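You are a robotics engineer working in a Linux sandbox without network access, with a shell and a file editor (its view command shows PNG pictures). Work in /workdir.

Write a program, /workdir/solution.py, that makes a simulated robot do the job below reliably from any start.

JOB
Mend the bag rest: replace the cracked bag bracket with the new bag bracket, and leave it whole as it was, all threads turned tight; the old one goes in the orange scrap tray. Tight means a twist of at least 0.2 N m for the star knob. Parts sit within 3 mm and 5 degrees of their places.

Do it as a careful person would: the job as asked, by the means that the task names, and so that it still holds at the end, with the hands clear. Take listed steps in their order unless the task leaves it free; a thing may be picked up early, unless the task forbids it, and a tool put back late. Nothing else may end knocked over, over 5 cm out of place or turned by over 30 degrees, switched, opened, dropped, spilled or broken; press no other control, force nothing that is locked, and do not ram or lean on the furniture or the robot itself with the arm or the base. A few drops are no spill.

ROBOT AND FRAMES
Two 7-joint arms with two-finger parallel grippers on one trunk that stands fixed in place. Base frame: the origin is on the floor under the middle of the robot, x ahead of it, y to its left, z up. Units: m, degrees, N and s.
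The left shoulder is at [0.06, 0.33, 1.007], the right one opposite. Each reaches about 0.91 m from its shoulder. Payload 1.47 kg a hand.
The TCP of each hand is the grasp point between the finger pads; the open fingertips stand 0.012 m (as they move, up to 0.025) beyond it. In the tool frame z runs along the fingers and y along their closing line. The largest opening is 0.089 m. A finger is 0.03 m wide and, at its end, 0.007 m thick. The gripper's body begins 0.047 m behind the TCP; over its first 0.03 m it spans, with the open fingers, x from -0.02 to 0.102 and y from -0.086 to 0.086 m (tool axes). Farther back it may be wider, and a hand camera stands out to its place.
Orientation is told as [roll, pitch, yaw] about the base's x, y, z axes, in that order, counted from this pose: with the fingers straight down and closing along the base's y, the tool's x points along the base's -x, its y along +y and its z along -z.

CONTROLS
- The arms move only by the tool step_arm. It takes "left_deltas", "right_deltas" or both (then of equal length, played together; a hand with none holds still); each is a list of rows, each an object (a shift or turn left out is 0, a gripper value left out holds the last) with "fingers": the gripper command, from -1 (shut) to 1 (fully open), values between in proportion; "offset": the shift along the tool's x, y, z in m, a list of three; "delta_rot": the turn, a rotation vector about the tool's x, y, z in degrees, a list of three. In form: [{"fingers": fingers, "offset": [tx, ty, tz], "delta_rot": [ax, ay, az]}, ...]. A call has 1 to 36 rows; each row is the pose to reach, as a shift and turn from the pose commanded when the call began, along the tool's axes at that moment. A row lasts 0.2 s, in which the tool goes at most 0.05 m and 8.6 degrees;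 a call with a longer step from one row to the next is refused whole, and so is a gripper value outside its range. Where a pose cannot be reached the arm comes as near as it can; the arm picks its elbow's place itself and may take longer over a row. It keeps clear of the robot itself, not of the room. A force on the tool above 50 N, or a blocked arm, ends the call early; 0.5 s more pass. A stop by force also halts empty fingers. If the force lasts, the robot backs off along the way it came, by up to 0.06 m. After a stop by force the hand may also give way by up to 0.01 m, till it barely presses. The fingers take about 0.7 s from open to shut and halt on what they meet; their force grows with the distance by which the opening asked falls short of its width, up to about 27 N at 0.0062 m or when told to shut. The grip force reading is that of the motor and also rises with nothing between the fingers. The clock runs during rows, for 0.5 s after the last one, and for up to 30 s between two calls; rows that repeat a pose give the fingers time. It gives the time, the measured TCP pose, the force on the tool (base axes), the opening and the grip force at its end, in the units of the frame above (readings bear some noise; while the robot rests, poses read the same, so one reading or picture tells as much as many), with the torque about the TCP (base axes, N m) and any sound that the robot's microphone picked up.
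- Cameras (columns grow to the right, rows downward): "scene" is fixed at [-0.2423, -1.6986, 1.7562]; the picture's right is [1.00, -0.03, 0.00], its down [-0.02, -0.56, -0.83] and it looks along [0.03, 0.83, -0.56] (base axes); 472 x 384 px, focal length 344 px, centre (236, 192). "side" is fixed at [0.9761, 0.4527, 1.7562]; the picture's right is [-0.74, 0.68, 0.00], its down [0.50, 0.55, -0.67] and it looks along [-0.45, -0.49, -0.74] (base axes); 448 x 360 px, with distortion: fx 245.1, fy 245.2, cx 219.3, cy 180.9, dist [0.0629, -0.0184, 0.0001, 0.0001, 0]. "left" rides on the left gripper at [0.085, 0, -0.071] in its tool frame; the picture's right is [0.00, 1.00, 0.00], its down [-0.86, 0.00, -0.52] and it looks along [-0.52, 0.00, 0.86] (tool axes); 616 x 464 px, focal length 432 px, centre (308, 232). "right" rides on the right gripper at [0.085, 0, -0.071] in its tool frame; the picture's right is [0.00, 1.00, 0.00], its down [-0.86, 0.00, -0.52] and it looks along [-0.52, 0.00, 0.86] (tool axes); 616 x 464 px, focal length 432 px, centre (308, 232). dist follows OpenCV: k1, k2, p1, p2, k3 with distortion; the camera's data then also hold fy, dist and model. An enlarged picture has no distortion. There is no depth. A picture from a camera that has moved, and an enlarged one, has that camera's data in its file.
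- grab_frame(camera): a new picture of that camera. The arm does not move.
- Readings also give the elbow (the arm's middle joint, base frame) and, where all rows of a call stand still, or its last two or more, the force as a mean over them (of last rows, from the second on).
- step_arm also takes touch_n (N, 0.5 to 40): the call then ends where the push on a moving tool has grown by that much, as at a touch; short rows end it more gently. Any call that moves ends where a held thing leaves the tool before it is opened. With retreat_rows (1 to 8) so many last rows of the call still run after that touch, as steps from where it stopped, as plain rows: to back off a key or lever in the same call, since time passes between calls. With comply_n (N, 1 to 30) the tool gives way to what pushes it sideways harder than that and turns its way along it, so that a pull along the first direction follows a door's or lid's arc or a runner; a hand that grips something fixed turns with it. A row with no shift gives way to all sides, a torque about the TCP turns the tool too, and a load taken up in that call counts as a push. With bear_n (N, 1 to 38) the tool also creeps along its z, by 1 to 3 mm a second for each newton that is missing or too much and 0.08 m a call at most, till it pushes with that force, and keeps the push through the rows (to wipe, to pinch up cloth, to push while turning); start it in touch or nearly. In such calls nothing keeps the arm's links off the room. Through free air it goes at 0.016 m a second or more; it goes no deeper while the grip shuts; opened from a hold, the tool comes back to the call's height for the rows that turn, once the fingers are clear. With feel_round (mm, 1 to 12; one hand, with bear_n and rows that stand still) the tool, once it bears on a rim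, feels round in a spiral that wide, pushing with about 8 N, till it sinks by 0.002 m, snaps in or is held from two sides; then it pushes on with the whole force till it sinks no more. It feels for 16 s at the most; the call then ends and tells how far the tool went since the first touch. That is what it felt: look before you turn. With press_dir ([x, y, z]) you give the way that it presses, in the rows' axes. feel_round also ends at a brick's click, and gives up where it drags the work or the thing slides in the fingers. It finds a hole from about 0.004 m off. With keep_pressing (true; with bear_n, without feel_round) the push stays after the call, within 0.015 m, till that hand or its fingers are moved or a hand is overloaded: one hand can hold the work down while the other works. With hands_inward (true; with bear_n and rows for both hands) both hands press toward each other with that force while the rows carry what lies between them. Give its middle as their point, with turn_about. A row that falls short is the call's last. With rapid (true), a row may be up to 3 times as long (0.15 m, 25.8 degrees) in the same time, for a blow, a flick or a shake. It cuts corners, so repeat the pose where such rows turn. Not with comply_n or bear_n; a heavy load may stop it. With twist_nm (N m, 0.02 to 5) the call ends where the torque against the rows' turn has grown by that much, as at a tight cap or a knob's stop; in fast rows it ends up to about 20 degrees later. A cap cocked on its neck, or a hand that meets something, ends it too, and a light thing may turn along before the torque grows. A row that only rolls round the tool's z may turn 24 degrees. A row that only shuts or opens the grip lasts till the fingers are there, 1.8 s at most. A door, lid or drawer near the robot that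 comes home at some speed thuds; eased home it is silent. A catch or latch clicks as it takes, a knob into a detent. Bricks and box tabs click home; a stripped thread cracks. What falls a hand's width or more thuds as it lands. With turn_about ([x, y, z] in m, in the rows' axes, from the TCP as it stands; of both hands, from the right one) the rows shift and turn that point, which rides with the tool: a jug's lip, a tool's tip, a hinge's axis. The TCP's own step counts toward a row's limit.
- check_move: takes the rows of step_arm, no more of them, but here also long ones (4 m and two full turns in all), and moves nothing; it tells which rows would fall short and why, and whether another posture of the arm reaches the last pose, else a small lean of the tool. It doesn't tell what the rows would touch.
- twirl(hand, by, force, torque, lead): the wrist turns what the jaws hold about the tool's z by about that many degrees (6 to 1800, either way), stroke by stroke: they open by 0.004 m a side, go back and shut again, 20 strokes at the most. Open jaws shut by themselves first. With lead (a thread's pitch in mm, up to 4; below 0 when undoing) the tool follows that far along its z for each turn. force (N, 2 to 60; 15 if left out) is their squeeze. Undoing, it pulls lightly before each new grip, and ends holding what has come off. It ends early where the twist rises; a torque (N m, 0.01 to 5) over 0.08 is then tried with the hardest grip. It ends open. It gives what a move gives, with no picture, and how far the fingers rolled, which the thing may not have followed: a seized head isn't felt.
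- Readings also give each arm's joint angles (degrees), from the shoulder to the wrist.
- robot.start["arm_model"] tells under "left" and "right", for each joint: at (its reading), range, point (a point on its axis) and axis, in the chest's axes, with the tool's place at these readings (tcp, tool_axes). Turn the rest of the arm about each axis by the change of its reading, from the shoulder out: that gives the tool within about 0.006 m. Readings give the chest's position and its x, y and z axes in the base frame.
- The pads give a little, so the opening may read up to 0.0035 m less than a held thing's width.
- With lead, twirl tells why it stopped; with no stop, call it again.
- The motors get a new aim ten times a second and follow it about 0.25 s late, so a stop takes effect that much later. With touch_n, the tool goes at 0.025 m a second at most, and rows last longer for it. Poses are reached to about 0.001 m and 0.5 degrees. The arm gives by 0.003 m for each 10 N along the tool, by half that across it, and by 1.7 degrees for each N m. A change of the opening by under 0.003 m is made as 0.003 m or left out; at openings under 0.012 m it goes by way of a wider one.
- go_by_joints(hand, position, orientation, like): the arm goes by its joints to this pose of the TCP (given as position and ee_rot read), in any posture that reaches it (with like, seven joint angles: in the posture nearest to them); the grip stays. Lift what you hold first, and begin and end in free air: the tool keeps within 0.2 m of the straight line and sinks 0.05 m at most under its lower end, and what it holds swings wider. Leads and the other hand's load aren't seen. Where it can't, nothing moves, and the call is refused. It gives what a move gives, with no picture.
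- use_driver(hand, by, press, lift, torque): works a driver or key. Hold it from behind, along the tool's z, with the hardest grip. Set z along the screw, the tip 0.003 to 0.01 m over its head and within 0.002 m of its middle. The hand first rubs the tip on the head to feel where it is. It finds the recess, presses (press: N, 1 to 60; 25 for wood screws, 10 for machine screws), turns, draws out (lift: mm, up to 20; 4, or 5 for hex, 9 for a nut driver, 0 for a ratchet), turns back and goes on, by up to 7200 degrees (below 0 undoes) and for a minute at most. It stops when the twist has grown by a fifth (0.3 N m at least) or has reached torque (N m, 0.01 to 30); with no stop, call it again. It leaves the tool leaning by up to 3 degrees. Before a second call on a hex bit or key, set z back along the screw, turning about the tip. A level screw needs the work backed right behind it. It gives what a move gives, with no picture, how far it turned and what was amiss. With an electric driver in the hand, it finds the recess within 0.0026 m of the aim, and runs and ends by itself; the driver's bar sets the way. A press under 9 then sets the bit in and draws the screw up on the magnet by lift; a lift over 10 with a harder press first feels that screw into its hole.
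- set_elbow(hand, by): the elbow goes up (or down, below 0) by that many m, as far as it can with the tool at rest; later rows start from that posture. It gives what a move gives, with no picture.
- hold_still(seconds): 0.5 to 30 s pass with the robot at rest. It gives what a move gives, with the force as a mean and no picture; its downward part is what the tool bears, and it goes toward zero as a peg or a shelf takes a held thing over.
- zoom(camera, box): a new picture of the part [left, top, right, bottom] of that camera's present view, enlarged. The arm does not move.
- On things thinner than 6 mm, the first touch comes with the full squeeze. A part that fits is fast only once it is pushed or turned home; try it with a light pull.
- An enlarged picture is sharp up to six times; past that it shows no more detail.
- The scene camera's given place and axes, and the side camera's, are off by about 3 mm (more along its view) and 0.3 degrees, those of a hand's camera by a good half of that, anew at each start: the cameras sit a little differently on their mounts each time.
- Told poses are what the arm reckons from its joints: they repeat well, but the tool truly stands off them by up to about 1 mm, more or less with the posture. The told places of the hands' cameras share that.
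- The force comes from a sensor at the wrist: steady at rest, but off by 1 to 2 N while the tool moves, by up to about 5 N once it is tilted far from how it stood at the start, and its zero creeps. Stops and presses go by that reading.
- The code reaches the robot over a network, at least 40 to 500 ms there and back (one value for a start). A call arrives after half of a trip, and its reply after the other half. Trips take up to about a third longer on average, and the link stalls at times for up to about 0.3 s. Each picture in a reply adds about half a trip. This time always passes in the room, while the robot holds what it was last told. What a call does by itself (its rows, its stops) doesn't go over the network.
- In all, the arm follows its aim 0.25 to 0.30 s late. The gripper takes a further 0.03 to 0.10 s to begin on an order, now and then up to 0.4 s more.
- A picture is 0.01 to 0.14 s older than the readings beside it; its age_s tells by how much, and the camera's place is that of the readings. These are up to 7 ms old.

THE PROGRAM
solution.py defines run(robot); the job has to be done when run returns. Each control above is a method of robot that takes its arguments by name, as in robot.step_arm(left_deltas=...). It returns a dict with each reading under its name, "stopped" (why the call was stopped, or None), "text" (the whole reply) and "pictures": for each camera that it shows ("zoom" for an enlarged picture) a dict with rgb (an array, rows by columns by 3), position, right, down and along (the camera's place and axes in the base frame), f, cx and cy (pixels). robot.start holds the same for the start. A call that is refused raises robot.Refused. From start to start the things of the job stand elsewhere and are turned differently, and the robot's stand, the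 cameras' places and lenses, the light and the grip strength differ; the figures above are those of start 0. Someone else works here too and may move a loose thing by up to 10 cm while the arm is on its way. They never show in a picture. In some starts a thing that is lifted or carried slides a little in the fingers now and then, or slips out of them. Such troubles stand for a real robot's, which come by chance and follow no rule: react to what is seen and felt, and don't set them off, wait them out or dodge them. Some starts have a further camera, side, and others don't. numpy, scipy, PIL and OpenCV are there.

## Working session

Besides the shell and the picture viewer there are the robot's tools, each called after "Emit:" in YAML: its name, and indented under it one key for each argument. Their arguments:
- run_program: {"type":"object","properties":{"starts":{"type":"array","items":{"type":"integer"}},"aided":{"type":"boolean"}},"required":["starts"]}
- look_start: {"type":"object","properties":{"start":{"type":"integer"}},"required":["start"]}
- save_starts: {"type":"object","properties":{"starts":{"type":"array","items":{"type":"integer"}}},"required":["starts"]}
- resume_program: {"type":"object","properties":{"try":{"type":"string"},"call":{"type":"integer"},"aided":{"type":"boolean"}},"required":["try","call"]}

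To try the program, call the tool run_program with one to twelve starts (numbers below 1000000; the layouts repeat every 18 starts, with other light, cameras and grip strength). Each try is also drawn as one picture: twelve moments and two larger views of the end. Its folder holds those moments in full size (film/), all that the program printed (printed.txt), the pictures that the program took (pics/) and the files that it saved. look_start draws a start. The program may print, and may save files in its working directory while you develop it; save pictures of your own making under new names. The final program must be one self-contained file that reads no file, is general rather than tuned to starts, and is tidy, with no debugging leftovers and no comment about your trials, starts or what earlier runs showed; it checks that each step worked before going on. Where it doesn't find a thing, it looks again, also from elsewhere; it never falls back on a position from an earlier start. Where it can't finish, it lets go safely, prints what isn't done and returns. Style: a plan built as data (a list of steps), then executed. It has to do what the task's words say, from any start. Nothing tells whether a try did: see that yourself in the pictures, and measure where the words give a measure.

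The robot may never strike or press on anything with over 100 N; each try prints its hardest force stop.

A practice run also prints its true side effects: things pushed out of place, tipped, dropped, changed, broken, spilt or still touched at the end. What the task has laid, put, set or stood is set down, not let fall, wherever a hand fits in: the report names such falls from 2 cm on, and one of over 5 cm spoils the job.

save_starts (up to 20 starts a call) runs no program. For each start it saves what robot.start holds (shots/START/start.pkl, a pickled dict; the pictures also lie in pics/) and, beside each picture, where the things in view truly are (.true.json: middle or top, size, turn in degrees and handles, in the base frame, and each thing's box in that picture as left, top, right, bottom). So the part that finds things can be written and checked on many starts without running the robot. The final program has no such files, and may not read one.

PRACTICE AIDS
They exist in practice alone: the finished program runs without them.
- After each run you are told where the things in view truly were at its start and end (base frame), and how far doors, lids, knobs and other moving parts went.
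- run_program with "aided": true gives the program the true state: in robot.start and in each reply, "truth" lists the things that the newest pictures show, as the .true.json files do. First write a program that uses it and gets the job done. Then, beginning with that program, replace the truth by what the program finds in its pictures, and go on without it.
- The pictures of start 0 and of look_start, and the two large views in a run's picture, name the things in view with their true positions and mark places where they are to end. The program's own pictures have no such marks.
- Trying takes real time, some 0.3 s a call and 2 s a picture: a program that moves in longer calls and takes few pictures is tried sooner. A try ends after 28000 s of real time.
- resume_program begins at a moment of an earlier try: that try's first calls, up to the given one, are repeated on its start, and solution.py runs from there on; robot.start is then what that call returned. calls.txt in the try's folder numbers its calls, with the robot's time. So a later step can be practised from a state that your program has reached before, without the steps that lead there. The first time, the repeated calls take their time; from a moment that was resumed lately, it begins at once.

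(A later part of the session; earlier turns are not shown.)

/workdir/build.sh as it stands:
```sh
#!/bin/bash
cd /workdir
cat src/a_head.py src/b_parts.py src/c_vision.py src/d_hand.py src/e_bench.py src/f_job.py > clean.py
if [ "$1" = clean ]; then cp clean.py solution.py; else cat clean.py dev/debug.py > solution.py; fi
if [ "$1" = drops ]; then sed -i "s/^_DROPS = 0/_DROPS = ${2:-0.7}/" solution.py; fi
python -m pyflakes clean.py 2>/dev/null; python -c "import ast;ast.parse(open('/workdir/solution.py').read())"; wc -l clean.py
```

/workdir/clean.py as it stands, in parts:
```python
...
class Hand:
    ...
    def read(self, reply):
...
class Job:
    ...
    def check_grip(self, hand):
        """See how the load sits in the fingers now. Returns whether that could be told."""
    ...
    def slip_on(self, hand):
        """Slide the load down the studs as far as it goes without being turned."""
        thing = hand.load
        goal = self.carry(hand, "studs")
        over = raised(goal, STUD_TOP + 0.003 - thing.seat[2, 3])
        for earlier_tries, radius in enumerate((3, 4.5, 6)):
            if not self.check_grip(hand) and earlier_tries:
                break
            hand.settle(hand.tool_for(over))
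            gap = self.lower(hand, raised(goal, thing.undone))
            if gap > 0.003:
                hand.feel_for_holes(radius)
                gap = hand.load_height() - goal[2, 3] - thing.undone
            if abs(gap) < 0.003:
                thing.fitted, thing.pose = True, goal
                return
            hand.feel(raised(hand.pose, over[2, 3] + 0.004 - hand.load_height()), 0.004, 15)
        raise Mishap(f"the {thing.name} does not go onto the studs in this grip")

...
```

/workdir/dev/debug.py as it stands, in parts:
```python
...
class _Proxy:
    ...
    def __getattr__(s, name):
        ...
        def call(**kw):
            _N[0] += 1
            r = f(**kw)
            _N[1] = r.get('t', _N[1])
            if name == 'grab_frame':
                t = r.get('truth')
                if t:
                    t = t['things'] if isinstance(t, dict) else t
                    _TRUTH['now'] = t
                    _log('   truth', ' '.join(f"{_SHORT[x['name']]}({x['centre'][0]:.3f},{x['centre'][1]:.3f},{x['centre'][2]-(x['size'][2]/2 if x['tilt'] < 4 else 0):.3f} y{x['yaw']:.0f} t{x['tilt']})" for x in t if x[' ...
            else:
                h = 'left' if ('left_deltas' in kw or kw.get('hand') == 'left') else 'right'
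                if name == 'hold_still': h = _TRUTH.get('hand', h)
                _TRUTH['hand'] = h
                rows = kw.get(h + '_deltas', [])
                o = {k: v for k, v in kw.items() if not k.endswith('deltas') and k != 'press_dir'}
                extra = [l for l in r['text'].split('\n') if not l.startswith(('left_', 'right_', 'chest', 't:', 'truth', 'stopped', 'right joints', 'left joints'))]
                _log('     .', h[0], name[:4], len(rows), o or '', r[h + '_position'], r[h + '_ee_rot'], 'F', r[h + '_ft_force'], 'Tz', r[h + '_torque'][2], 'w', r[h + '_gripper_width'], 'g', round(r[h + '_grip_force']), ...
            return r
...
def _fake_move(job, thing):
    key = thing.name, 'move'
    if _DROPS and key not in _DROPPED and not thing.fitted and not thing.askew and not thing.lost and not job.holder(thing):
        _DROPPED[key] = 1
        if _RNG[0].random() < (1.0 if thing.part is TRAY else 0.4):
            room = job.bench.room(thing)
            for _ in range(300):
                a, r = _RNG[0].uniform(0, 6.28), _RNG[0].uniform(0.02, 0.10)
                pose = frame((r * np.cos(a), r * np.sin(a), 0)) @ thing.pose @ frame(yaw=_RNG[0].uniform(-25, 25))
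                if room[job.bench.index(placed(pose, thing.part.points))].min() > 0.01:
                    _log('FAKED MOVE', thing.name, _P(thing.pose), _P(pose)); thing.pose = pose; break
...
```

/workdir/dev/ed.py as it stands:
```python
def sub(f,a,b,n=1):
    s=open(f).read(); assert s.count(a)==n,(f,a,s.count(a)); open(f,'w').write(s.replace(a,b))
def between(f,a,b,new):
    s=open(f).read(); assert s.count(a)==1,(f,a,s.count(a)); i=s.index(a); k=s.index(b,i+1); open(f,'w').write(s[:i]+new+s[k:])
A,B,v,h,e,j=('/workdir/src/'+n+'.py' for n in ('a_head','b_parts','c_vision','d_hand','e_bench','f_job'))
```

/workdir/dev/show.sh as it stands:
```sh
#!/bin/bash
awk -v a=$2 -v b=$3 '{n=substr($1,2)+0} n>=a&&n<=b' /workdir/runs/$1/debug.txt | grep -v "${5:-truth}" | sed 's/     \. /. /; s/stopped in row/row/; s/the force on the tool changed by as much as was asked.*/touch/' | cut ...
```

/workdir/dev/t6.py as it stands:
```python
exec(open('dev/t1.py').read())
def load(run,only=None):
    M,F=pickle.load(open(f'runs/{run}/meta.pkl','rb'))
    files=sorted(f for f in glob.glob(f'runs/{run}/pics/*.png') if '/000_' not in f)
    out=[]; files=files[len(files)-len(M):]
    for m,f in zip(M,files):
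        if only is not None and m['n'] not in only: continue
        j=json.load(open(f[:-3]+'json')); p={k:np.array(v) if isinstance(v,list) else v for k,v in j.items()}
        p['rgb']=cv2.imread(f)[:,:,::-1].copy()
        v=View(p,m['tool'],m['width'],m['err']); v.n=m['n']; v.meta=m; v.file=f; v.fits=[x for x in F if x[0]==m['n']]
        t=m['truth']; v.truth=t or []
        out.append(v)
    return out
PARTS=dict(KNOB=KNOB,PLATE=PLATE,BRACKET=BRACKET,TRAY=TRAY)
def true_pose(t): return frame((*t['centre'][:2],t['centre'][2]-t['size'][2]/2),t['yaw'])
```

Emit:
run_program:
  starts: [107,110,120,121,122,123,124,125,126,127]
  aided: true

```text
start 107: the program ran to its end; ended at 595 s after 265 calls; force stops 0; side effects: none; picture: runs/030_start107/film.png
truly, at the start (base frame, m): new bag bracket middle [0.795, -0.087, 0.765], turned 92.0 degrees; clamp plate middle [0.68, -0.025, 0.802], turned -90.0 degrees; star knob middle [0.68, 0.009, 0.815], turned -90.0 degrees; star knob middle [0.68, -0.059, 0.815], turned -90.0 degrees; cracked bag bracket middle [0.68, -0.025, 0.807], turned -90.0 degrees; scrap top [0.684, 0.187, 0.744], turned 4.0 degrees; green grinding wheel middle [0.65, 0.335, 0.78], turned -90.0 degrees; orange scrap tray middle [0.684, 0.187, 0.755], turned 4.0 degrees; round wooden prop middle [0.65, 0.335, 0.755], turned -90.0 degrees; green plug middle [0.547, -0.404, 0.746], turned 0.0 degrees; reducing bush middle [0.57, 0.425, 0.749], turned -90.0 degrees; yellow plug middle [0.597, -0.41, 0.746], turned 180.0 degrees; red plug middle [0.635, -0.389, 0.746], turned 0.0 degrees; blue plug middle [0.679, -0.384, 0.746], turned 0.0 degrees; brass hand nut middle [0.645, 0.438, 0.748], turned -90.0 degrees
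truly, at the end (base frame, m): new bag bracket middle [0.68, -0.025, 0.807], turned 90.0 degrees; clamp plate middle [0.68, -0.024, 0.802], turned -90.0 degrees; star knob middle [0.68, 0.009, 0.815], turned -102.0 degrees; star knob middle [0.68, -0.059, 0.815], turned -92.0 degrees; cracked bag bracket middle [0.686, 0.186, 0.769], turned 4.0 degrees; scrap top [0.684, 0.187, 0.744], turned 4.0 degrees; green plug middle [0.547, -0.404, 0.746], turned 0.0 degrees; reducing bush middle [0.57, 0.425, 0.749], turned -90.0 degrees; green grinding wheel middle [0.65, 0.335, 0.78], turned -90.0 degrees; yellow plug middle [0.597, -0.41, 0.746], turned 180.0 degrees; paper blotter middle [0.585, 0.51, 0.758], turned -90.0 degrees; red plug middle [0.635, -0.389, 0.746], turned 0.0 degrees; round wooden prop middle [0.65, 0.335, 0.755], turned -90.0 degrees; brass hand nut middle [0.645, 0.438, 0.748], turned -90.0 degrees; blue plug middle [0.679, -0.384, 0.746], turned 0.0 degrees; blotter rest middle [0.585, 0.555, 0.751], turned -90.0 degrees
[264 590s] Done: the new bracket is fitted, both knobs are tight and the cracked bracket is in the tray.
[265 595s] cpu 10 rss 237

start 110: the program ran to its end; ended at 817 s after 297 calls; force stops 1, the hardest at 50 N; side effects: none; picture: runs/030_start110/film.png
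truly, at the start (base frame, m): new bag bracket middle [0.692, -0.284, 0.765], turned -178.0 degrees; clamp plate middle [0.68, -0.075, 0.802], turned -90.0 degrees; star knob middle [0.68, -0.041, 0.815], turned -90.0 degrees; star knob middle [0.68, -0.109, 0.815], turned -90.0 degrees; cracked bag bracket middle [0.68, -0.075, 0.807], turned -90.0 degrees; scrap top [0.689, 0.139, 0.744], turned 9.0 degrees; green plug middle [0.547, -0.454, 0.746], turned 0.0 degrees; yellow plug middle [0.596, -0.46, 0.746], turned 180.0 degrees; red plug middle [0.635, -0.439, 0.746], turned 0.0 degrees
truly, at the end (base frame, m): new bag bracket middle [0.681, -0.075, 0.807], turned -90.0 degrees; clamp plate middle [0.681, -0.076, 0.802], turned -90.0 degrees; star knob middle [0.68, -0.041, 0.815], turned -128.0 degrees; star knob middle [0.68, -0.109, 0.815], turned -95.0 degrees; cracked bag bracket middle [0.689, 0.139, 0.769], turned 9.0 degrees; scrap top [0.689, 0.139, 0.744], turned 9.0 degrees; reducing bush middle [0.57, 0.375, 0.749], turned -90.0 degrees; green plug middle [0.547, -0.454, 0.746], turned 0.0 degrees; paper blotter middle [0.585, 0.46, 0.758], turned -90.0 degrees; green grinding wheel middle [0.65, 0.285, 0.78], turned -90.0 degrees; yellow plug middle [0.596, -0.46, 0.746], turned 180.0 degrees; brass hand nut middle [0.645, 0.388, 0.748], turned -90.0 degrees; round wooden prop middle [0.65, 0.285, 0.755], turned -90.0 degrees; blotter rest middle [0.585, 0.505, 0.751], turned -90.0 degrees; red plug middle [0.635, -0.439, 0.746], turned 0.0 degrees; paper blotter middle [0.585, 0.55, 0.758], turned -90.0 degrees
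[83 251s] Trouble (unscrew the second knob): the second knob left the fingers
[138 388s] Trouble (fit the new bracket): the new bracket left the fingers
[235 651s] Trouble (screw the second knob tight): the fingers shut to 0.000 m, not on the second knob
[296 812s] Done: the new bracket is fitted, both knobs are tight and the cracked bracket is in the tray.
[297 817s] cpu 26 rss 313

start 120: the program ran to its end; ended at 795 s after 303 calls; force stops 0; side effects: none; picture: runs/030_start120/film.png
truly, at the start (base frame, m): new bag bracket middle [0.575, -0.097, 0.765], turned -74.0 degrees; clamp plate middle [0.68, -0.025, 0.802], turned -90.0 degrees; star knob middle [0.68, 0.009, 0.815], turned -90.0 degrees; star knob middle [0.68, -0.059, 0.815], turned -90.0 degrees; cracked bag bracket middle [0.68, -0.025, 0.807], turned -90.0 degrees; scrap top [0.669, 0.162, 0.744], turned -8.0 degrees; green grinding wheel middle [0.65, 0.335, 0.78], turned -90.0 degrees; orange scrap tray middle [0.669, 0.162, 0.755], turned -8.0 degrees; round wooden prop middle [0.65, 0.335, 0.755], turned -90.0 degrees; reducing bush middle [0.57, 0.425, 0.749], turned -90.0 degrees; green plug middle [0.547, -0.404, 0.746], turned 0.0 degrees; yellow plug middle [0.597, -0.41, 0.746], turned 180.0 degrees; red plug middle [0.635, -0.389, 0.746], turned 0.0 degrees; brass hand nut middle [0.645, 0.438, 0.748], turned -90.0 degrees
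truly, at the end (base frame, m): new bag bracket middle [0.68, -0.025, 0.807], turned 90.0 degrees; clamp plate middle [0.68, -0.026, 0.802], turned -90.0 degrees; star knob middle [0.68, -0.059, 0.815], turned -94.0 degrees; cracked bag bracket middle [0.669, 0.162, 0.769], turned -8.0 degrees; scrap top [0.669, 0.162, 0.744], turned -8.0 degrees; green plug middle [0.547, -0.404, 0.746], turned 0.0 degrees; reducing bush middle [0.57, 0.425, 0.749], turned -90.0 degrees; green grinding wheel middle [0.65, 0.335, 0.78], turned -90.0 degrees; yellow plug middle [0.597, -0.41, 0.746], turned 180.0 degrees; paper blotter middle [0.585, 0.51, 0.758], turned -90.0 degrees; round wooden prop middle [0.65, 0.335, 0.755], turned -90.0 degrees; red plug middle [0.635, -0.389, 0.746], turned 0.0 degrees; brass hand nut middle [0.645, 0.438, 0.748], turned -90.0 degrees; blotter rest middle [0.585, 0.555, 0.751], turned -90.0 degrees; blue plug middle [0.679, -0.384, 0.746], turned 0.0 degrees; paper blotter middle [0.585, 0.6, 0.758], turned -90.0 degrees
[131 358s] Trouble (fit the new bracket): the new bracket left the fingers
[302 789s] Done: the new bracket is fitted, both knobs are tight and the cracked bracket is in the tray.
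[303 795s] cpu 27 rss 304

start 121: the program ran to its end; ended at 630 s after 257 calls; force stops 0; side effects: none; picture: runs/030_start121/film.png
truly, at the start (base frame, m): new bag bracket middle [0.655, -0.249, 0.765], turned -170.0 degrees; clamp plate middle [0.68, -0.075, 0.802], turned -90.0 degrees; star knob middle [0.68, -0.041, 0.815], turned -90.0 degrees; star knob middle [0.68, -0.109, 0.815], turned -90.0 degrees; cracked bag bracket middle [0.68, -0.075, 0.807], turned -90.0 degrees; scrap top [0.66, 0.146, 0.744], turned 4.0 degrees; orange scrap tray middle [0.66, 0.146, 0.755], turned 4.0 degrees; green grinding wheel middle [0.65, 0.285, 0.78], turned -90.0 degrees; round wooden prop middle [0.65, 0.285, 0.755], turned -90.0 degrees; reducing bush middle [0.57, 0.375, 0.749], turned -90.0 degrees; green plug middle [0.547, -0.454, 0.746], turned 0.0 degrees; yellow plug middle [0.596, -0.46, 0.746], turned 180.0 degrees; red plug middle [0.635, -0.439, 0.746], turned 0.0 degrees; brass hand nut middle [0.645, 0.388, 0.748], turned -90.0 degrees
truly, at the end (base frame, m): new bag bracket middle [0.68, -0.075, 0.807], turned -90.0 degrees; clamp plate middle [0.68, -0.075, 0.802], turned -90.0 degrees; star knob middle [0.68, -0.041, 0.815], turned -122.0 degrees; star knob middle [0.68, -0.109, 0.815], turned -95.0 degrees; cracked bag bracket middle [0.656, 0.146, 0.769], turned -176.0 degrees; scrap top [0.66, 0.146, 0.744], turned 4.0 degrees; reducing bush middle [0.57, 0.375, 0.749], turned -90.0 degrees; green plug middle [0.547, -0.454, 0.746], turned 0.0 degrees; green grinding wheel middle [0.65, 0.285, 0.78], turned -90.0 degrees; brass hand nut middle [0.645, 0.388, 0.748], turned -90.0 degrees; blotter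 rest middle [0.585, 0.505, 0.751], turned -90.0 degrees; round wooden prop middle [0.65, 0.285, 0.755], turned -90.0 degrees; red plug middle [0.635, -0.439, 0.746], turned 0.0 degrees; blue plug middle [0.679, -0.434, 0.746], turned 0.0 degrees; orange scrap tray middle [0.66, 0.146, 0.755], turned 4.0 degrees
[256 625s] Done: the new bracket is fitted, both knobs are tight and the cracked bracket is in the tray.
[257 630s] cpu 10 rss 241

start 122: the program ran to its end; ended at 518 s after 243 calls; force stops 0; side effects: none; picture: runs/030_start122/film.png
truly, at the start (base frame, m): new bag bracket middle [0.602, -0.263, 0.765], turned -82.0 degrees; clamp plate middle [0.68, -0.125, 0.802], turned -90.0 degrees; star knob middle [0.68, -0.091, 0.815], turned -90.0 degrees; star knob middle [0.68, -0.159, 0.815], turned -90.0 degrees; cracked bag bracket middle [0.68, -0.125, 0.807], turned -90.0 degrees; scrap top [0.742, 0.063, 0.744], turned -7.0 degrees; green grinding wheel middle [0.65, 0.235, 0.78], turned -90.0 degrees; reducing bush middle [0.57, 0.325, 0.749], turned -90.0 degrees
truly, at the end (base frame, m): new bag bracket middle [0.68, -0.125, 0.807], turned -90.0 degrees; clamp plate middle [0.681, -0.125, 0.802], turned -90.0 degrees; star knob middle [0.68, -0.091, 0.815], turned -95.0 degrees; star knob middle [0.68, -0.159, 0.815], turned -92.0 degrees; cracked bag bracket middle [0.741, 0.062, 0.769], turned 174.0 degrees; scrap top [0.742, 0.063, 0.744], turned -7.0 degrees; reducing bush middle [0.57, 0.325, 0.749], turned -90.0 degrees; paper blotter middle [0.585, 0.41, 0.758], turned -90.0 degrees; blotter rest middle [0.585, 0.455, 0.751], turned -90.0 degrees; green plug middle [0.547, -0.504, 0.746], turned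 0.0 degrees; green grinding wheel middle [0.65, 0.235, 0.78], turned -90.0 degrees; brass hand nut middle [0.645, 0.338, 0.748], turned -90.0 degrees; yellow plug middle [0.596, -0.51, 0.746], turned 180.0 degrees; round wooden prop middle [0.65, 0.235, 0.755], turned -90.0 degrees
[242 513s] Done: the new bracket is fitted, both knobs are tight and the cracked bracket is in the tray.
[243 518s] cpu 9 rss 223

start 123: the program ran to its end; ended at 635 s after 264 calls; force stops 0; side effects: none; picture: runs/030_start123/film.png
truly, at the start (base frame, m): new bag bracket middle [0.794, -0.039, 0.765], turned -101.0 degrees; clamp plate middle [0.68, 0.025, 0.802], turned -90.0 degrees; star knob middle [0.68, 0.059, 0.815], turned -90.0 degrees; star knob middle [0.68, -0.009, 0.815], turned -90.0 degrees; cracked bag bracket middle [0.68, 0.025, 0.807], turned -90.0 degrees; scrap top [0.68, 0.228, 0.744], turned -6.0 degrees; green plug middle [0.547, -0.354, 0.746], turned 0.0 degrees; yellow plug middle [0.597, -0.36, 0.746], turned 180.0 degrees; red plug middle [0.635, -0.339, 0.746], turned 0.0 degrees; blue plug middle [0.679, -0.334, 0.746], turned 0.0 degrees; green grinding wheel middle [0.65, 0.385, 0.78], turned -90.0 degrees
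truly, at the end (base frame, m): new bag bracket middle [0.681, 0.025, 0.807], turned -90.0 degrees; clamp plate middle [0.681, 0.026, 0.802], turned -90.0 degrees; star knob middle [0.68, 0.059, 0.815], turned -113.0 degrees; star knob middle [0.68, -0.009, 0.815], turned -105.0 degrees; cracked bag bracket middle [0.681, 0.228, 0.769], turned -5.0 degrees; scrap top [0.68, 0.228, 0.744], turned -6.0 degrees; green plug middle [0.547, -0.354, 0.746], turned 0.0 degrees; yellow plug middle [0.597, -0.36, 0.746], turned 180.0 degrees; green grinding wheel middle [0.65, 0.385, 0.78], turned -90.0 degrees; reducing bush middle [0.57, 0.475, 0.749], turned -90.0 degrees; red plug middle [0.635, -0.339, 0.746], turned 0.0 degrees; round wooden prop middle [0.65, 0.385, 0.755], turned -90.0 degrees; blue plug middle [0.679, -0.334, 0.746], turned 0.0 degrees; brass hand nut middle [0.645, 0.488, 0.748], turned -90.0 degrees; orange scrap tray middle [0.68, 0.228, 0.755], turned -6.0 degrees; blotter rest middle [0.585, 0.605, 0.751], turned -90.0 degrees
[262 625s] Done: the new bracket is fitted, both knobs are tight and the cracked bracket is in the tray.
[264 635s] cpu 10 rss 234

start 124: the program ran to its end; ended at 551 s after 239 calls; force stops 0; side effects: none; picture: runs/030_start124/film.png
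truly, at the start (base frame, m): new bag bracket middle [0.575, -0.249, 0.765], turned 92.0 degrees; clamp plate middle [0.68, -0.075, 0.802], turned -90.0 degrees; star knob middle [0.68, -0.041, 0.815], turned -90.0 degrees; star knob middle [0.68, -0.109, 0.815], turned -90.0 degrees; cracked bag bracket middle [0.68, -0.075, 0.807], turned -90.0 degrees; scrap top [0.676, 0.109, 0.744], turned -5.0 degrees
truly, at the end (base frame, m): new bag bracket middle [0.68, -0.076, 0.807], turned 90.0 degrees; clamp plate middle [0.68, -0.075, 0.802], turned -90.0 degrees; star knob middle [0.68, -0.041, 0.815], turned -98.0 degrees; star knob middle [0.68, -0.109, 0.815], turned -92.0 degrees; cracked bag bracket middle [0.678, 0.108, 0.769], turned 175.0 degrees; scrap top [0.676, 0.109, 0.744], turned -5.0 degrees; reducing bush middle [0.57, 0.375, 0.749], turned -90.0 degrees; green plug middle [0.547, -0.454, 0.746], turned 0.0 degrees; paper blotter middle [0.585, 0.46, 0.758], turned -90.0 degrees; green grinding wheel middle [0.65, 0.285, 0.78], turned -90.0 degrees; brass hand nut middle [0.645, 0.388, 0.748], turned -90.0 degrees; blotter rest middle [0.585, 0.505, 0.751], turned -90.0 degrees; round wooden prop middle [0.65, 0.285, 0.755], turned -90.0 degrees; red plug middle [0.635, -0.439, 0.746], turned 0.0 degrees; paper blotter middle [0.585, 0.55, 0.758], turned -90.0 degrees; blue plug middle [0.679, -0.434, 0.746], turned 0.0 degrees
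[238 545s] Done: the new bracket is fitted, both knobs are tight and the cracked bracket is in the tray.
[239 550s] cpu 10 rss 239

start 125: the program ran to its end; ended at 617 s after 276 calls; force stops 0; side effects: none; picture: runs/030_start125/film.png
truly, at the start (base frame, m): new bag bracket middle [0.795, -0.087, 0.765], turned 92.0 degrees; clamp plate middle [0.68, -0.025, 0.802], turned -90.0 degrees; star knob middle [0.68, 0.009, 0.815], turned -90.0 degrees; star knob middle [0.68, -0.059, 0.815], turned -90.0 degrees; cracked bag bracket middle [0.68, -0.025, 0.807], turned -90.0 degrees; scrap top [0.684, 0.187, 0.744], turned 4.0 degrees; green grinding wheel middle [0.65, 0.335, 0.78], turned -90.0 degrees; round wooden prop middle [0.65, 0.335, 0.755], turned -90.0 degrees; green plug middle [0.547, -0.404, 0.746], turned 0.0 degrees; orange scrap tray middle [0.684, 0.187, 0.755], turned 4.0 degrees; reducing bush middle [0.57, 0.425, 0.749], turned -90.0 degrees; yellow plug middle [0.597, -0.41, 0.746], turned 180.0 degrees; red plug middle [0.635, -0.389, 0.746], turned 0.0 degrees; brass hand nut middle [0.645, 0.438, 0.748], turned -90.0 degrees; blue plug middle [0.679, -0.384, 0.746], turned 0.0 degrees; paper blotter middle [0.585, 0.51, 0.758], turned -90.0 degrees
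truly, at the end (base frame, m): new bag bracket middle [0.68, -0.026, 0.807], turned 90.0 degrees; clamp plate middle [0.68, -0.026, 0.802], turned -90.0 degrees; star knob middle [0.68, 0.009, 0.815], turned -101.0 degrees; star knob middle [0.68, -0.059, 0.815], turned -90.0 degrees; cracked bag bracket middle [0.687, 0.187, 0.769], turned 4.0 degrees; scrap top [0.684, 0.187, 0.744], turned 4.0 degrees; green plug middle [0.547, -0.404, 0.746], turned 0.0 degrees; reducing bush middle [0.57, 0.425, 0.749], turned -90.0 degrees; green grinding wheel middle [0.65, 0.335, 0.78], turned -90.0 degrees; yellow plug middle [0.597, -0.41, 0.746], turned 180.0 degrees; paper blotter middle [0.585, 0.51, 0.758], turned -90.0 degrees; red plug middle [0.635, -0.389, 0.746], turned 0.0 degrees; round wooden prop middle [0.65, 0.335, 0.755], turned -90.0 degrees; brass hand nut middle [0.645, 0.438, 0.748], turned -90.0 degrees; blue plug middle [0.679, -0.384, 0.746], turned 0.0 degrees; blotter rest middle [0.585, 0.555, 0.751], turned -90.0 degrees
[275 611s] Done: the new bracket is fitted, both knobs are tight and the cracked bracket is in the tray.
[276 616s] cpu 10 rss 235

start 126: the program ran to its end; ended at 724 s after 288 calls; force stops 0; side effects: none; picture: runs/030_start126/film.png
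truly, at the start (base frame, m): new bag bracket middle [0.675, -0.178, 0.765], turned 13.0 degrees; clamp plate middle [0.68, 0.025, 0.802], turned -90.0 degrees; star knob middle [0.68, 0.059, 0.815], turned -90.0 degrees; star knob middle [0.68, -0.009, 0.815], turned -90.0 degrees; cracked bag bracket middle [0.68, 0.025, 0.807], turned -90.0 degrees; scrap top [0.676, 0.224, 0.744], turned 3.0 degrees; orange scrap tray middle [0.676, 0.224, 0.755], turned 3.0 degrees; green grinding wheel middle [0.65, 0.385, 0.78], turned -90.0 degrees; round wooden prop middle [0.65, 0.385, 0.755], turned -90.0 degrees; green plug middle [0.547, -0.354, 0.746], turned 0.0 degrees
truly, at the end (base frame, m): new bag bracket middle [0.68, 0.025, 0.807], turned 90.0 degrees; clamp plate middle [0.68, 0.024, 0.802], turned -90.0 degrees; star knob middle [0.68, 0.059, 0.815], turned 179.0 degrees; star knob middle [0.68, -0.009, 0.815], turned -161.0 degrees; cracked bag bracket middle [0.677, 0.224, 0.769], turned 2.0 degrees; scrap top [0.676, 0.224, 0.744], turned 3.0 degrees; green plug middle [0.547, -0.354, 0.746], turned 0.0 degrees; yellow plug middle [0.597, -0.36, 0.746], turned 180.0 degrees; green grinding wheel middle [0.65, 0.385, 0.78], turned -90.0 degrees; reducing bush middle [0.57, 0.475, 0.749], turned -90.0 degrees; red plug middle [0.635, -0.339, 0.746], turned 0.0 degrees; round wooden prop middle [0.65, 0.385, 0.755], turned -90.0 degrees; paper blotter middle [0.585, 0.56, 0.758], turned -90.0 degrees; blue plug middle [0.679, -0.334, 0.746], turned 0.0 degrees; brass hand nut middle [0.645, 0.488, 0.748], turned -90.0 degrees; orange scrap tray middle [0.676, 0.224, 0.755], turned 3.0 degrees
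[286 714s] Done: the new bracket is fitted, both knobs are tight and the cracked bracket is in the tray.
[288 724s] cpu 10 rss 237

start 127: the program ran to its end; ended at 520 s after 244 calls; force stops 0; side effects: none; picture: runs/030_start127/film.png
truly, at the start (base frame, m): new bag bracket middle [0.705, -0.345, 0.765], turned 168.0 degrees; clamp plate middle [0.73, -0.125, 0.802], turned -90.0 degrees; star knob middle [0.73, -0.091, 0.815], turned -90.0 degrees; star knob middle [0.73, -0.159, 0.815], turned -90.0 degrees; cracked bag bracket middle [0.73, -0.125, 0.807], turned -90.0 degrees; scrap top [0.71, 0.066, 0.744], turned -8.0 degrees; green grinding wheel middle [0.7, 0.235, 0.78], turned -90.0 degrees; orange scrap tray middle [0.71, 0.066, 0.755], turned -8.0 degrees; round wooden prop middle [0.7, 0.235, 0.755], turned -90.0 degrees; reducing bush middle [0.62, 0.325, 0.749], turned -90.0 degrees; brass hand nut middle [0.695, 0.338, 0.748], turned -90.0 degrees; paper blotter middle [0.635, 0.41, 0.758], turned -90.0 degrees
truly, at the end (base frame, m): new bag bracket middle [0.73, -0.125, 0.807], turned -90.0 degrees; clamp plate middle [0.729, -0.124, 0.802], turned -90.0 degrees; star knob middle [0.73, -0.091, 0.815], turned -125.0 degrees; star knob middle [0.73, -0.159, 0.815], turned -118.0 degrees; cracked bag bracket middle [0.707, 0.067, 0.769], turned 172.0 degrees; scrap top [0.71, 0.066, 0.744], turned -8.0 degrees; reducing bush middle [0.62, 0.325, 0.749], turned -90.0 degrees; paper blotter middle [0.635, 0.41, 0.758], turned -90.0 degrees; green plug middle [0.597, -0.504, 0.746], turned 0.0 degrees; blotter rest middle [0.635, 0.455, 0.751], turned -90.0 degrees; green grinding wheel middle [0.7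, 0.235, 0.78], turned -90.0 degrees; brass hand nut middle [0.695, 0.338, 0.748], turned -90.0 degrees; round wooden prop middle [0.7, 0.235, 0.755], turned -90.0 degrees
[243 515s] Done: the new bracket is fitted, both knobs are tight and the cracked bracket is in the tray.
[244 520s] cpu 9 rss 224
```

```bash
cd /workdir; grep Mem /tmp/mem.log | awk '{print $3}' | tr '\n' ' '; echo; grep -n "STOP" runs/030_start110/debug.txt | grep -v "as much as\|torque\|twist" | cut -c1-330; dev/show.sh 030_start110 78 100 210
```

```text
360 347 347 349 348 740 1080 1443 1744 1951 2064 2152 2194 2150 2109 2054 1934 1939 1793 1786 1795 1791 1813 1814 1908 1905 1856 1851 1856 1855 1852 1863 1913 2011 1790 1806 1825 1818 1815 1815 1814 1812 1815 1815 1561 1561 1562 1561 1414 1408 1217 900 810 789 777 645 640 642 642 470 471 476 348 333 327 
140:[82 249s]      . r step 26 {'touch_n': 3} [0.5845, -0.1419, 0.7821] [0.3, -0.1, -30.0] F [0.5, -0.2, -0.4] Tz -0.01 w 0.0 g 23 j 8,31,12,108,-9,42,-124 STOP stopped in row 7 (right hand): the force on the tool passed its limit at 50 N (the readings are from after the stops so far: 1, the hardest at 50 N
229:[137 387s]      . r step 17  [0.6863, -0.1901, 0.8294] [-0.6, -0.1, -139.0] F [-0.2, -0.4, -0.2] Tz -0.01 w 0.0 g 22 j -3,44,21,79,-16,60,-20 STOP stopped in row 8 (right hand): the held thing left the tool; the commanded pose is now the measured one stops so far: 1, the hardest at 50 N
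415:[259 711s]      . r step 2 {'bear_n': 6, 'feel_round': 3} [0.6794, -0.0403, 0.8394] [-0.2, -0.1, 179.9] F [-0.4, 1.8, 0.9] Tz 0.0 w 0.0248 g 28 j 22,52,6,61,-5,67,27 STOP stopped in row 2 (right hand): it sank and bears again, or is held from two sides; the commanded pose is now t the right tool went since the first touch: [
[78 240s] . r step 14  [0.6802, -0.0407, 0.8409] [0.4, 0.0, -1.9] F [-1.4, 1.2, -0.4] Tz -0.01 w 0.0257 g 28 j 16,52,16,61,-13,68,-147  
[79 242s] . r step 4 {'touch_n': 5} [0.68, -0.0411, 0.8459] [0.3, -0.1, -1.6] F [0.1, 0.2, -0.9] Tz -0.01 w 0.0257 g 28 j 16,52,16,61,-13,68,-147  
[79 242s]  < comes_free right -> True
[80 243s] . r step 4 {'touch_n': 12} [0.68, -0.0404, 0.8606] [0.3, -0.1, -1.6] F [-0.2, 0.3, -0.8] Tz -0.01 w 0.0257 g 28 j 16,51,16,60,-13,70,-148  
[80 243s]  < unscrew second knob -> None
[80 243s]  < pick_up second knob bench -> right
[81 247s] . r step 12  [0.5832, -0.1429, 0.7891] [0.1, 0.0, -30.0] F [0.2, -0.1, -0.7] Tz -0.01 w 0.0257 g 27 j 8,30,12,108,-9,43,-124  
[81 247s]  < carry right bench -> (0.5829,-0.1427,0.7377 y-30.0 t0.0)
[82 249s] . r step 26 {'touch_n': 3} [0.5845, -0.1419, 0.7821] [0.3, -0.1, -30.0] F [0.5, -0.2, -0.4] Tz -0.01 w 0.0 g 23 j 8,31,12,108,-9,42,-124 STOP row 7 (right hand): the force on the tool passed its limit
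[83 251s] . r hold 0 {'seconds': 0.5} [0.5847, -0.1416, 0.7826] [0.3, -0.1, -30.0] F [0.5, -0.1, -0.5] Tz -0.01 w 0.0 g 23 j 9,31,12,108,-9,42,-124  stops so far: 1, the hardest at 50 N
[83 251s] !! Trouble (unscrew the second knob): the second knob left the fingers
[83 251s] == let go safely
[84 252s] . r hold 0 {'seconds': 0.5} [0.5847, -0.1416, 0.7826] [0.3, -0.1, -30.0] F [0.5, -0.2, -0.6] Tz -0.01 w 0.0 g 23 j 9,31,12,108,-9,42,-124  stops so far: 1, the hardest at 50 N
[85 254s] . r hold 0 {'seconds': 0.5} [0.5847, -0.1416, 0.7826] [0.3, -0.1, -30.0] F [0.3, -0.2, -0.4] Tz -0.02 w 0.0 g 23 j 9,31,12,108,-9,42,-124  stops so far: 1, the hardest at 50 N
[86 255s] . r step 1  [0.5847, -0.1416, 0.7825] [0.3, -0.1, -30.0] F [0.3, -0.2, -0.5] Tz -0.01 w 0.0359 g 0 j 9,31,12,108,-9,42,-124  stops so far: 1, the hardest at 50 N
[87 258s] . r step 9 {'touch_n': 10} [0.5851, -0.1421, 0.8225] [0.3, -0.1, -30.0] F [0.4, 0.0, -0.7] Tz -0.01 w 0.0359 g 0 j 8,27,13,107,-8,47,-125  stops so far: 1, the hardest at 50 N
[87 258s]  < recover -> None
[87 258s] == unscrew the second knob
[88 261s] . r step 10  [0.5449, -0.1344, 0.9581] [0.2, -0.1, -10.2] F [0.5, -0.1, -0.7] Tz -0.02 w 0.0883 g 0 j 4,11,19,106,-4,64,-145  stops so far: 1, the hardest at 50 N
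[90 267s] . r step 18  [0.5982, -0.1046, 0.9579] [0.1, 0.0, -110.2] F [0.3, -0.2, -0.7] Tz -0.02 w 0.0883 g 0 j 16,23,8,89,-4,68,-45  stops so far: 1, the hardest at 50 N
[92 272s] . r step 18  [0.6194, -0.1616, 0.9579] [-0.1, -0.1, 149.8] F [0.2, -0.3, -0.3] Tz -0.01 w 0.0883 g 0 j 22,23,-6,89,3,69,45  stops so far: 1, the hardest at 50 N
[94 277s] . r step 18  [0.5586, -0.1721, 0.9575] [-0.1, -0.2, 49.7] F [0.4, -0.6, -0.6] Tz -0.02 w 0.0883 g 0 j 33,11,-17,106,4,64,145  stops so far: 1, the hardest at 50 N
[95 277s]    search 4 970 1.6s ['(0.5859,-0.1411,0.7375 y144.8 t1.5) m0.80 s1.00', '(0.5859,-0.1410,0.7375 y25.0 t1.6) m0.80 s1.00', '(0.5855,-0.1383,0.7380 y0.1 t9.4) m0.78 s1.00']
[95 277s]  < sight_fallen second knob _ _ -> (0.5859,-0.1411,0.7375 y144.8 t1.5)
[95 277s] == lift off the clamp plate
[95 277s]  < choose_grip clamp plate bench -> (right (0.0000,0.0000,0.0281 y-0.0 t180.0))
[96 287s] . r step 26  [0.6533, -0.0971, 0.9078] [0.2, -0.1, -139.8] F [0.4, -0.2, -0.3] Tz -0.02 w 0.044 g 0 j 18,36,6,76,-4,68,-17  stops so far: 1, the hardest at 50 N
[97 290s] . r step 9  [0.6806, -0.0756, 0.8924] [0.2, 0.0, -90.1] F [0.2, -0.3, -0.6] Tz -0.01 w 0.044 g 0 j 14,46,14,64,-11,72,-63  stops so far: 1, the hardest at 50 N
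[98 294s] . r step 15 {'touch_n': 4} [0.6803, -0.0757, 0.8342] [0.2, 0.0, -90.2] F [0.3, -0.2, -0.1] Tz -0.01 w 0.044 g 0 j 14,49,14,68,-11,64,-62  stops so far: 1, the hardest at 50 N
[99 295s] . r step 3 {'touch_n': 4} [0.6805, -0.0752, 0.8243] [-0.2, 0.1, -90.2] F [0.0, -0.3, -0.2] Tz -0.02 w 0.044 g 0 j 14,50,14,68,-11,63,-62  stops so far: 1, the hardest at 50 N
[100 297s] . r step 1  [0.6803, -0.0751, 0.8236] [-0.2, 0.1, -90.2] F [0.3, 0.2, -0.3] Tz -0.02 w 0.024 g 28 j 14,50,14,68,-11,63,-62  stops so far: 1, the hardest at 50 N
```

```bash
cd /workdir && for r in runs/030_* runs/028_* runs/026_*; do echo "$r $(grep -c feel_round $r/debug.txt) fr; false: $(grep -c 'check_grip.*False' $r/debug.txt); tight $(grep '< tighten' $r/debug.txt | awk '{print $NF}' | tr '\n' ' ') holes: $(grep -B1 '< check_grip' $r/debug.txt | grep HOLE | sed 's/.*) m/m/; s/ s[01].[0-9]* d//; s/\] \[.*/]/' | tr -s ' ' | tr '\n' ' ')"; done; dev/show.sh 030_start110 248 261 190
```

```text
runs/030_start107 1 fr; false: 0; tight 0.3000 0.3000  holes: m0.75 [ 1. -1. 0.] m0.78 [ 0.1 -1.6 0. ] 
runs/030_start110 2 fr; false: 0; tight 0.3400 0.3250  holes: m0.78 [ 0.7 -0.9 0. ] m0.67 [-0.3 -0.5 0. ] 
runs/030_start120 0 fr; false: 0; tight 0.3000 0.3150  holes: m0.73 [0.5 0.5 0. ] m0.74 [ 0. -0.5 -0. ] 
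runs/030_start121 1 fr; false: 1; tight 0.3350 0.3000  holes: m0.75 [-0.2 0.8 -0. ] m0.72 [-3. -3.6 0. ] 
runs/030_start122 0 fr; false: 0; tight 0.3300 0.3100  holes: m0.72 [ 0.2 -1.2 0. ] m0.72 [ 0.9 -0.5 0. ] 
runs/030_start123 1 fr; false: 0; tight 0.3250 0.3150  holes: m0.73 [ 0.6 -0.5 0. ] m0.77 [ 0.8 -0.7 0. ] 
runs/030_start124 1 fr; false: 0; tight 0.3300 0.3200  holes: m0.78 [-0.1 -0.6 0. ] m0.75 [ 0.6 -0.4 0. ] 
runs/030_start125 1 fr; false: 0; tight 0.3050 0.3300  holes: m0.76 [ 0.5 -0.5 0. ] m0.77 [ 0.7 -0.8 0. ] 
runs/030_start126 1 fr; false: 0; tight 0.3600 0.3150  holes: m0.76 [-0.7 0.6 0. ] m0.74 [-0.9 0. 0. ] 
runs/030_start127 1 fr; false: 0; tight 0.3200 0.3150  holes: m0.81 [ 0.8 -0.5 0. ] m0.71 [0.1 0.1 0. ] 
runs/028_start74 2 fr; false: 0; tight 0.3000 0.3100  holes: m0.75 [-1.2 0.5 0. ] m0.69 [-1.3 -0.5 -0. ] 
runs/028_start75 1 fr; false: 0; tight 0.3050 0.3300  holes: m0.63 [-0.7 -0.3 0. ] m0.70 [-0.3 -0.3 0. ] 
runs/028_start77 0 fr; false: 0; tight 0.3500 0.3050  holes: m0.69 [ 0.6 -1. 0. ] m0.62 [ 1. -0.2 -0. ] 
runs/028_start81 1 fr; false: 0; tight 0.3200 0.3050  holes: m0.76 [-1.1 0.7 -0. ] m0.74 [-0.6 0.6 -0. ] 
runs/028_start82 0 fr; false: 0; tight 0.3050 0.3050  holes: m0.78 [ 1. -0.9 0. ] m0.71 [1.2 0.7 0. ] 
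runs/028_start84 0 fr; false: 0; tight 0.3000 0.3500  holes: m0.77 [ 0.2 -0.7 0. ] m0.78 [-0.3 -0.3 0. ] 
runs/026_start22 1 fr; false: 0; tight 0.3250 0.3050  holes: m0.76 [ 0.1 -0.1 0. ] m0.55 [-0.3 -2.1 -0. ] 
runs/026_start33 1 fr; false: 0; tight 0.3000 0.3300  holes: m0.71 [ 0.4 -0. 0. ] m0.63 [-1.1 -0.3 0. ] 
runs/026_start37 1 fr; false: 0; tight 0.3100 0.3150  holes: m0.77 [0.4 0.1 0. ] m0.67 [0.1 0.5 0. ] 
runs/026_start43 0 fr; false: 0; tight 0.3300 0.3400  holes: m0.74 [0.7 0.3 0. ] m0.73 [0.1 0.7 0. ] 
runs/026_start47 0 fr; false: 0; tight 0.3600 0.3050  holes: m0.81 [0.2 1.2 0. ] m0.77 [-1.1 0.2 0. ] 
runs/026_start55 2 fr; false: 0; tight 0.3350 0.3150  holes: m0.77 [ 0.6 -0.6 0. ] m0.77 [ 0.2 -0.6 0. ] 
runs/026_start70 0 fr; false: 0; tight 0.3500 0.3200  holes: m0.74 [ 0.5 -0.5 0. ] m0.73 [ 1. -0.1 0. ] 
runs/026_start71 1 fr; false: 0; tight 0.3600 0.3000  holes: m0.78 [ 1.1 -0.3 0. ] m0.71 [ 0.9 -0.8 0. ] 
runs/026_start72 0 fr; false: 0; tight 0.3000 0.3200  holes: m0.77 [-0.4 0.2 0. ] m0.67 [0.2 0.4 0. ] 
runs/026_start73 0 fr; false: 0; tight 0.3150 0.3050  holes: m0.75 [ 0.1 -0.3 0. ] m0.71 [ 0.3 -0. 0. ] 
[248 689s] . r step 21  [0.5821, -0.2125, 0.8227] [0.0, -0.1, 168.0] F [-0.7, 0.4, 0.3] Tz 0.0 w 0.0459 g 0 j 10,23,2,112,-1,45,26  stops so far: 1, the hardest at 50 N
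[249 689s]    fit HOLE (0.5829,-0.2120,0.7377 y0.0 t0.0) m0.81 s1.00 d [-0.3  0.2  0. ] [0. 0. 0.]
[249 689s]  < sight second knob _ -> (0.5829,-0.2120,0.7377 y0.0 t0.0)
[250 692s] . r step 9 {'touch_n': 4} [0.583, -0.2119, 0.7877] [0.0, 0.0, -180.0] F [-0.6, 0.4, 0.1] Tz -0.01 w 0.0459 g 0 j 9,27,4,113,-3,41,15  stops so far: 1, the hardest at 50 N
[251 694s] . r step 5 {'touch_n': 4} [0.5831, -0.2118, 0.7679] [0.0, 0.0, 180.0] F [-0.2, 0.7, 0.1] Tz 0.0 w 0.0459 g 0 j 9,29,4,113,-3,38,15  stops so far: 1, the hardest at 50 N
[252 696s] . r step 1  [0.5828, -0.2118, 0.7677] [0.0, 0.0, 180.0] F [-0.3, 0.6, 0.3] Tz 0.0 w 0.0248 g 28 j 9,29,4,113,-3,38,15  stops so far: 1, the hardest at 50 N
[253 697s] . r step 3 {'touch_n': 12} [0.5826, -0.2118, 0.7826] [0.0, 0.0, 180.0] F [-0.3, 0.5, -0.1] Tz -0.01 w 0.0248 g 28 j 9,27,4,113,-3,40,15  stops so far: 1, the hardest at 50 N
[253 697s]  < pick_up second knob studs -> right
[254 701s] . r step 14  [0.6803, -0.0409, 0.8557] [0.0, -0.1, 180.0] F [-0.3, 0.3, -0.5] Tz 0.0 w 0.0248 g 28 j 22,51,6,60,-5,70,27  stops so far: 1, the hardest at 50 N
[254 701s]  < carry right studs -> (0.6805,-0.0412,0.8037 y-30.2 t0.0)
[255 701s]    fit HOLE (0.6798,-0.0412,0.8257 y-30.0 t0.1) m0.67 s1.00 d [-0.3 -0.5  0. ] [ 0. -0.  0.]
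[255 701s]  < check_grip right -> True
[256 703s] . r step 1  [0.6814, -0.0409, 0.8508] [0.0, 0.0, 180.0] F [-0.7, 0.7, 0.1] Tz 0.0 w 0.0248 g 28 j 22,52,6,60,-5,69,27  stops so far: 1, the hardest at 50 N
[257 705s] . r step 21 {'touch_n': 3} [0.6811, -0.0408, 0.8468] [0.0, -0.1, 180.0] F [-1.0, 0.4, 0.5] Tz 0.0 w 0.0248 g 28 j 22,52,6,60,-5,69,27 STOP row 4 (right hand): touch
[258 706s] . r hold 0 {'seconds': 0.5} [0.6812, -0.0408, 0.847] [0.0, -0.1, 180.0] F [-0.9, 0.6, 0.1] Tz 0.0 w 0.0248 g 28 j 22,52,6,60,-5,69,27  stops so far: 1, the hardest at 50 N
[258 706s]  < lower right (0.6805,-0.0412,0.8097 y-30.2 t0.0) -> 0.0073
[259 711s] . r step 2 {'bear_n': 6, 'feel_round': 3} [0.6794, -0.0403, 0.8394] [-0.2, -0.1, 179.9] F [-0.4, 1.8, 0.9] Tz 0.0 w 0.0248 g 28 j 22,52,6,61,-5,67,27 STOP row 2 (right hand): it s
[260 712s] . r hold 0 {'seconds': 0.5} [0.6794, -0.0403, 0.8394] [-0.2, -0.1, 180.0] F [-0.4, 0.8, 0.4] Tz -0.01 w 0.0248 g 28 j 22,52,6,61,-5,67,27  stops so far: 1, the hardest at 50 N
[260 712s]  < slip_on right -> None
[261 714s] . r step 1  [0.6794, -0.0403, 0.8393] [-0.2, -0.1, 180.0] F [-0.5, 0.7, 0.1] Tz 0.0 w 0.0359 g 0 j 22,52,6,61,-5,67,27  stops so far: 1, the hardest at 50 N
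```

```bash
cd /workdir && grep -n "check_grip.*False" runs/030_start121/debug.txt; n=$(grep "check_grip.*False" runs/030_start121/debug.txt | sed 's/\[\([0-9]*\) .*/\1/'); dev/show.sh 030_start121 $((n-8)) $((n+8)) 200 xxxx; cat dev/fits.py
```

```text
352:[221 530s]  < check_grip right -> False
[213 513s] . r step 1  [0.679, -0.1079, 0.8605] [0.0, -0.1, -52.0] F [0.0, -0.3, -0.4] Tz 0.0 w 0.0 g 21 j 6,45,22,72,-17,66,-100  
[213 513s]  < knob_excess first knob -> 0.0003
[213 513s] == screw the second knob tight
[213 513s]  < choose_grip second knob studs -> (right (0.0000,0.0000,0.0304 y60.0 t180.0))
[214 517s] . r step 18  [0.5815, -0.1406, 0.8241] [-0.1, -0.1, -150.8] F [0.1, -0.1, -0.2] Tz 0.0 w 0.046 g 0 j 14,26,6,107,-4,47,-7  
[215 517s]    truth new(0.680,-0.075,0.782 y-90 t0) plate(0.680,-0.075,0.798 y-90 t0) knob(0.582,-0.142,0.740 y-108 t0) knob(0.680,-0.109,0.806 y-95 t0) old(0.656,0.146,0.744 y-176 t0) tray(0.660,0.14
[215 517s]    fit HOLE (0.5817,-0.1411,0.7380 y0.0 t0.0) m0.83 s1.00 d [-0.  0.  0.] [0. 0. 0.]
[215 517s]  < sight second knob _ -> (0.5817,-0.1411,0.7380 y0.0 t0.0)
[216 521s] . r step 9 {'touch_n': 4} [0.5818, -0.1409, 0.7889] [-0.1, -0.2, -150.2] F [-0.1, -0.3, -0.1] Tz 0.0 w 0.046 g 0 j 14,30,6,108,-4,43,-7  
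[217 523s] . r step 6 {'touch_n': 4} [0.5815, -0.1407, 0.7684] [-0.1, -0.2, -150.2] F [0.2, -0.3, 0.0] Tz 0.01 w 0.046 g 0 j 14,32,6,108,-5,40,-7  
[218 524s] . r step 1  [0.5814, -0.1406, 0.7684] [-0.1, -0.2, -150.2] F [0.1, -0.3, 0.1] Tz 0.0 w 0.0253 g 28 j 14,32,6,108,-5,40,-7  
[219 526s] . r step 4 {'touch_n': 12} [0.5813, -0.1408, 0.7831] [-0.1, -0.2, -150.2] F [0.1, -0.4, -0.4] Tz 0.0 w 0.0253 g 28 j 14,30,6,108,-4,42,-7  
[219 526s]  < pick_up second knob studs -> right
[220 530s] . r step 12  [0.6802, -0.04, 0.857] [-0.1, -0.2, -150.3] F [-0.1, 0.0, -1.0] Tz 0.0 w 0.0248 g 28 j 21,51,7,59,-5,70,-2  
[220 530s]  < carry right studs -> (0.6797,-0.0401,0.8040 y-30.2 t0.0)
[221 530s]    truth new(0.680,-0.075,0.782 y-90 t0) plate(0.680,-0.075,0.798 y-90 t0) knob(0.680,-0.040,0.832 y-105 t0) knob(0.680,-0.109,0.806 y-95 t0) old(0.656,0.146,0.744 y-176 t0) tray(0.660,0.14
[221 530s]    fit HOLE (0.6758,-0.0416,0.8266 y-30.1 t0.0) m0.72 s1.00 d [-3.  -3.6  0. ] [-0.  0.  0.]
[221 530s]  < check_grip right -> False
[222 532s] . r step 1  [0.6802, -0.0401, 0.8515] [-0.1, -0.2, -150.3] F [0.1, -0.3, -0.3] Tz 0.0 w 0.0248 g 28 j 21,52,7,60,-5,69,-2  
[223 534s] . r step 21 {'touch_n': 3} [0.68, -0.0403, 0.843] [-0.1, -0.2, -150.3] F [-0.1, -0.6, 0.2] Tz 0.0 w 0.0248 g 28 j 21,52,7,60,-6,68,-2 STOP row 7 (right hand): touch
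[224 535s] . r hold 0 {'seconds': 0.5} [0.68, -0.0401, 0.8432] [-0.1, -0.2, -150.2] F [0.1, -0.7, -0.1] Tz 0.01 w 0.0248 g 28 j 21,52,7,60,-6,68,-2  
[224 535s]  < lower right (0.6797,-0.0401,0.8100 y-30.2 t0.0) -> 0.0028
[224 535s]  < slip_on right -> None
[225 537s] . r step 1  [0.68, -0.0401, 0.8432] [-0.1, -0.2, -150.2] F [0.1, -0.2, -0.1] Tz 0.0 w 0.0361 g 0 j 21,52,7,60,-6,68,-2  
[226 539s] . r step 5  [0.68, -0.04, 0.9184] [-0.1, -0.2, -150.2] F [-0.2, 0.0, -0.1] Tz 0.0 w 0.0361 g 0 j 22,50,7,51,-5,79,-3  
[227 545s] . r step 25  [0.6792, -0.04, 0.8655] [0.0, -0.2, -2.2] F [0.2, -0.3, -0.3] Tz 0.01 w 0.046 g 0 j 9,54,30,59,-25,73,-142  
[228 546s] . r step 1  [0.6794, -0.0401, 0.8582] [0.0, -0.2, -2.2] F [0.0, 0.0, 0.0] Tz 0.0 w 0.046 g 0 j 9,54,30,59,-25,72,-142  
[229 548s] . r step 5 {'touch_n': 4} [0.6797, -0.0399, 0.8399] [0.0, -0.1, -2.2] F [-0.3, -0.2, -0.2] Tz 0.01 w 0.046 g 0 j 9,55,29,60,-25,70,-142  
"""python dev/fits.py RUN n [RUN n ...] : draw the fits made on those pictures"""
exec(open('dev/t6.py').read())
ims=[]
for run_,n in zip(sys.argv[1::2],map(int,sys.argv[2::2])):
    for v in load(run_,[n]):
        f=v.fits[0]; ims.append(draw(v,[(PARTS.get(f[1],KNOB),f[4][0])]))
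save(ims,min(3,len(ims)))
```

```bash
cd /workdir && python - <<'E'
exec(open('dev/ed.py').read())
sub(j,'''            if not self.check_grip(hand) and earlier_tries:
                break
''','''            sure = self.check_grip(hand)
            if earlier_tries and not sure:
                break
''')
sub(j,'''            if gap > 0.003:
                hand.feel_for_holes''','''            if gap > 0.003 or not sure:
                hand.feel_for_holes''')
E
sed -i "s/^        if _RNG\[0\].random() < (1.0 if thing.part is TRAY else 0.4):/        if _RNG[0].random() < (0.0 if thing.part is TRAY else 0.2):/" dev/debug.py
sed -i "s/' '.join(extra)\[:200\])/' '.join(extra).replace('stops so far', 'ssf')[:200])/" dev/debug.py
./build.sh drops 0.45 && mkdir -p dev/src_031 && cp src/*.py dev/src_031/
```

```text
1549 clean.py
```

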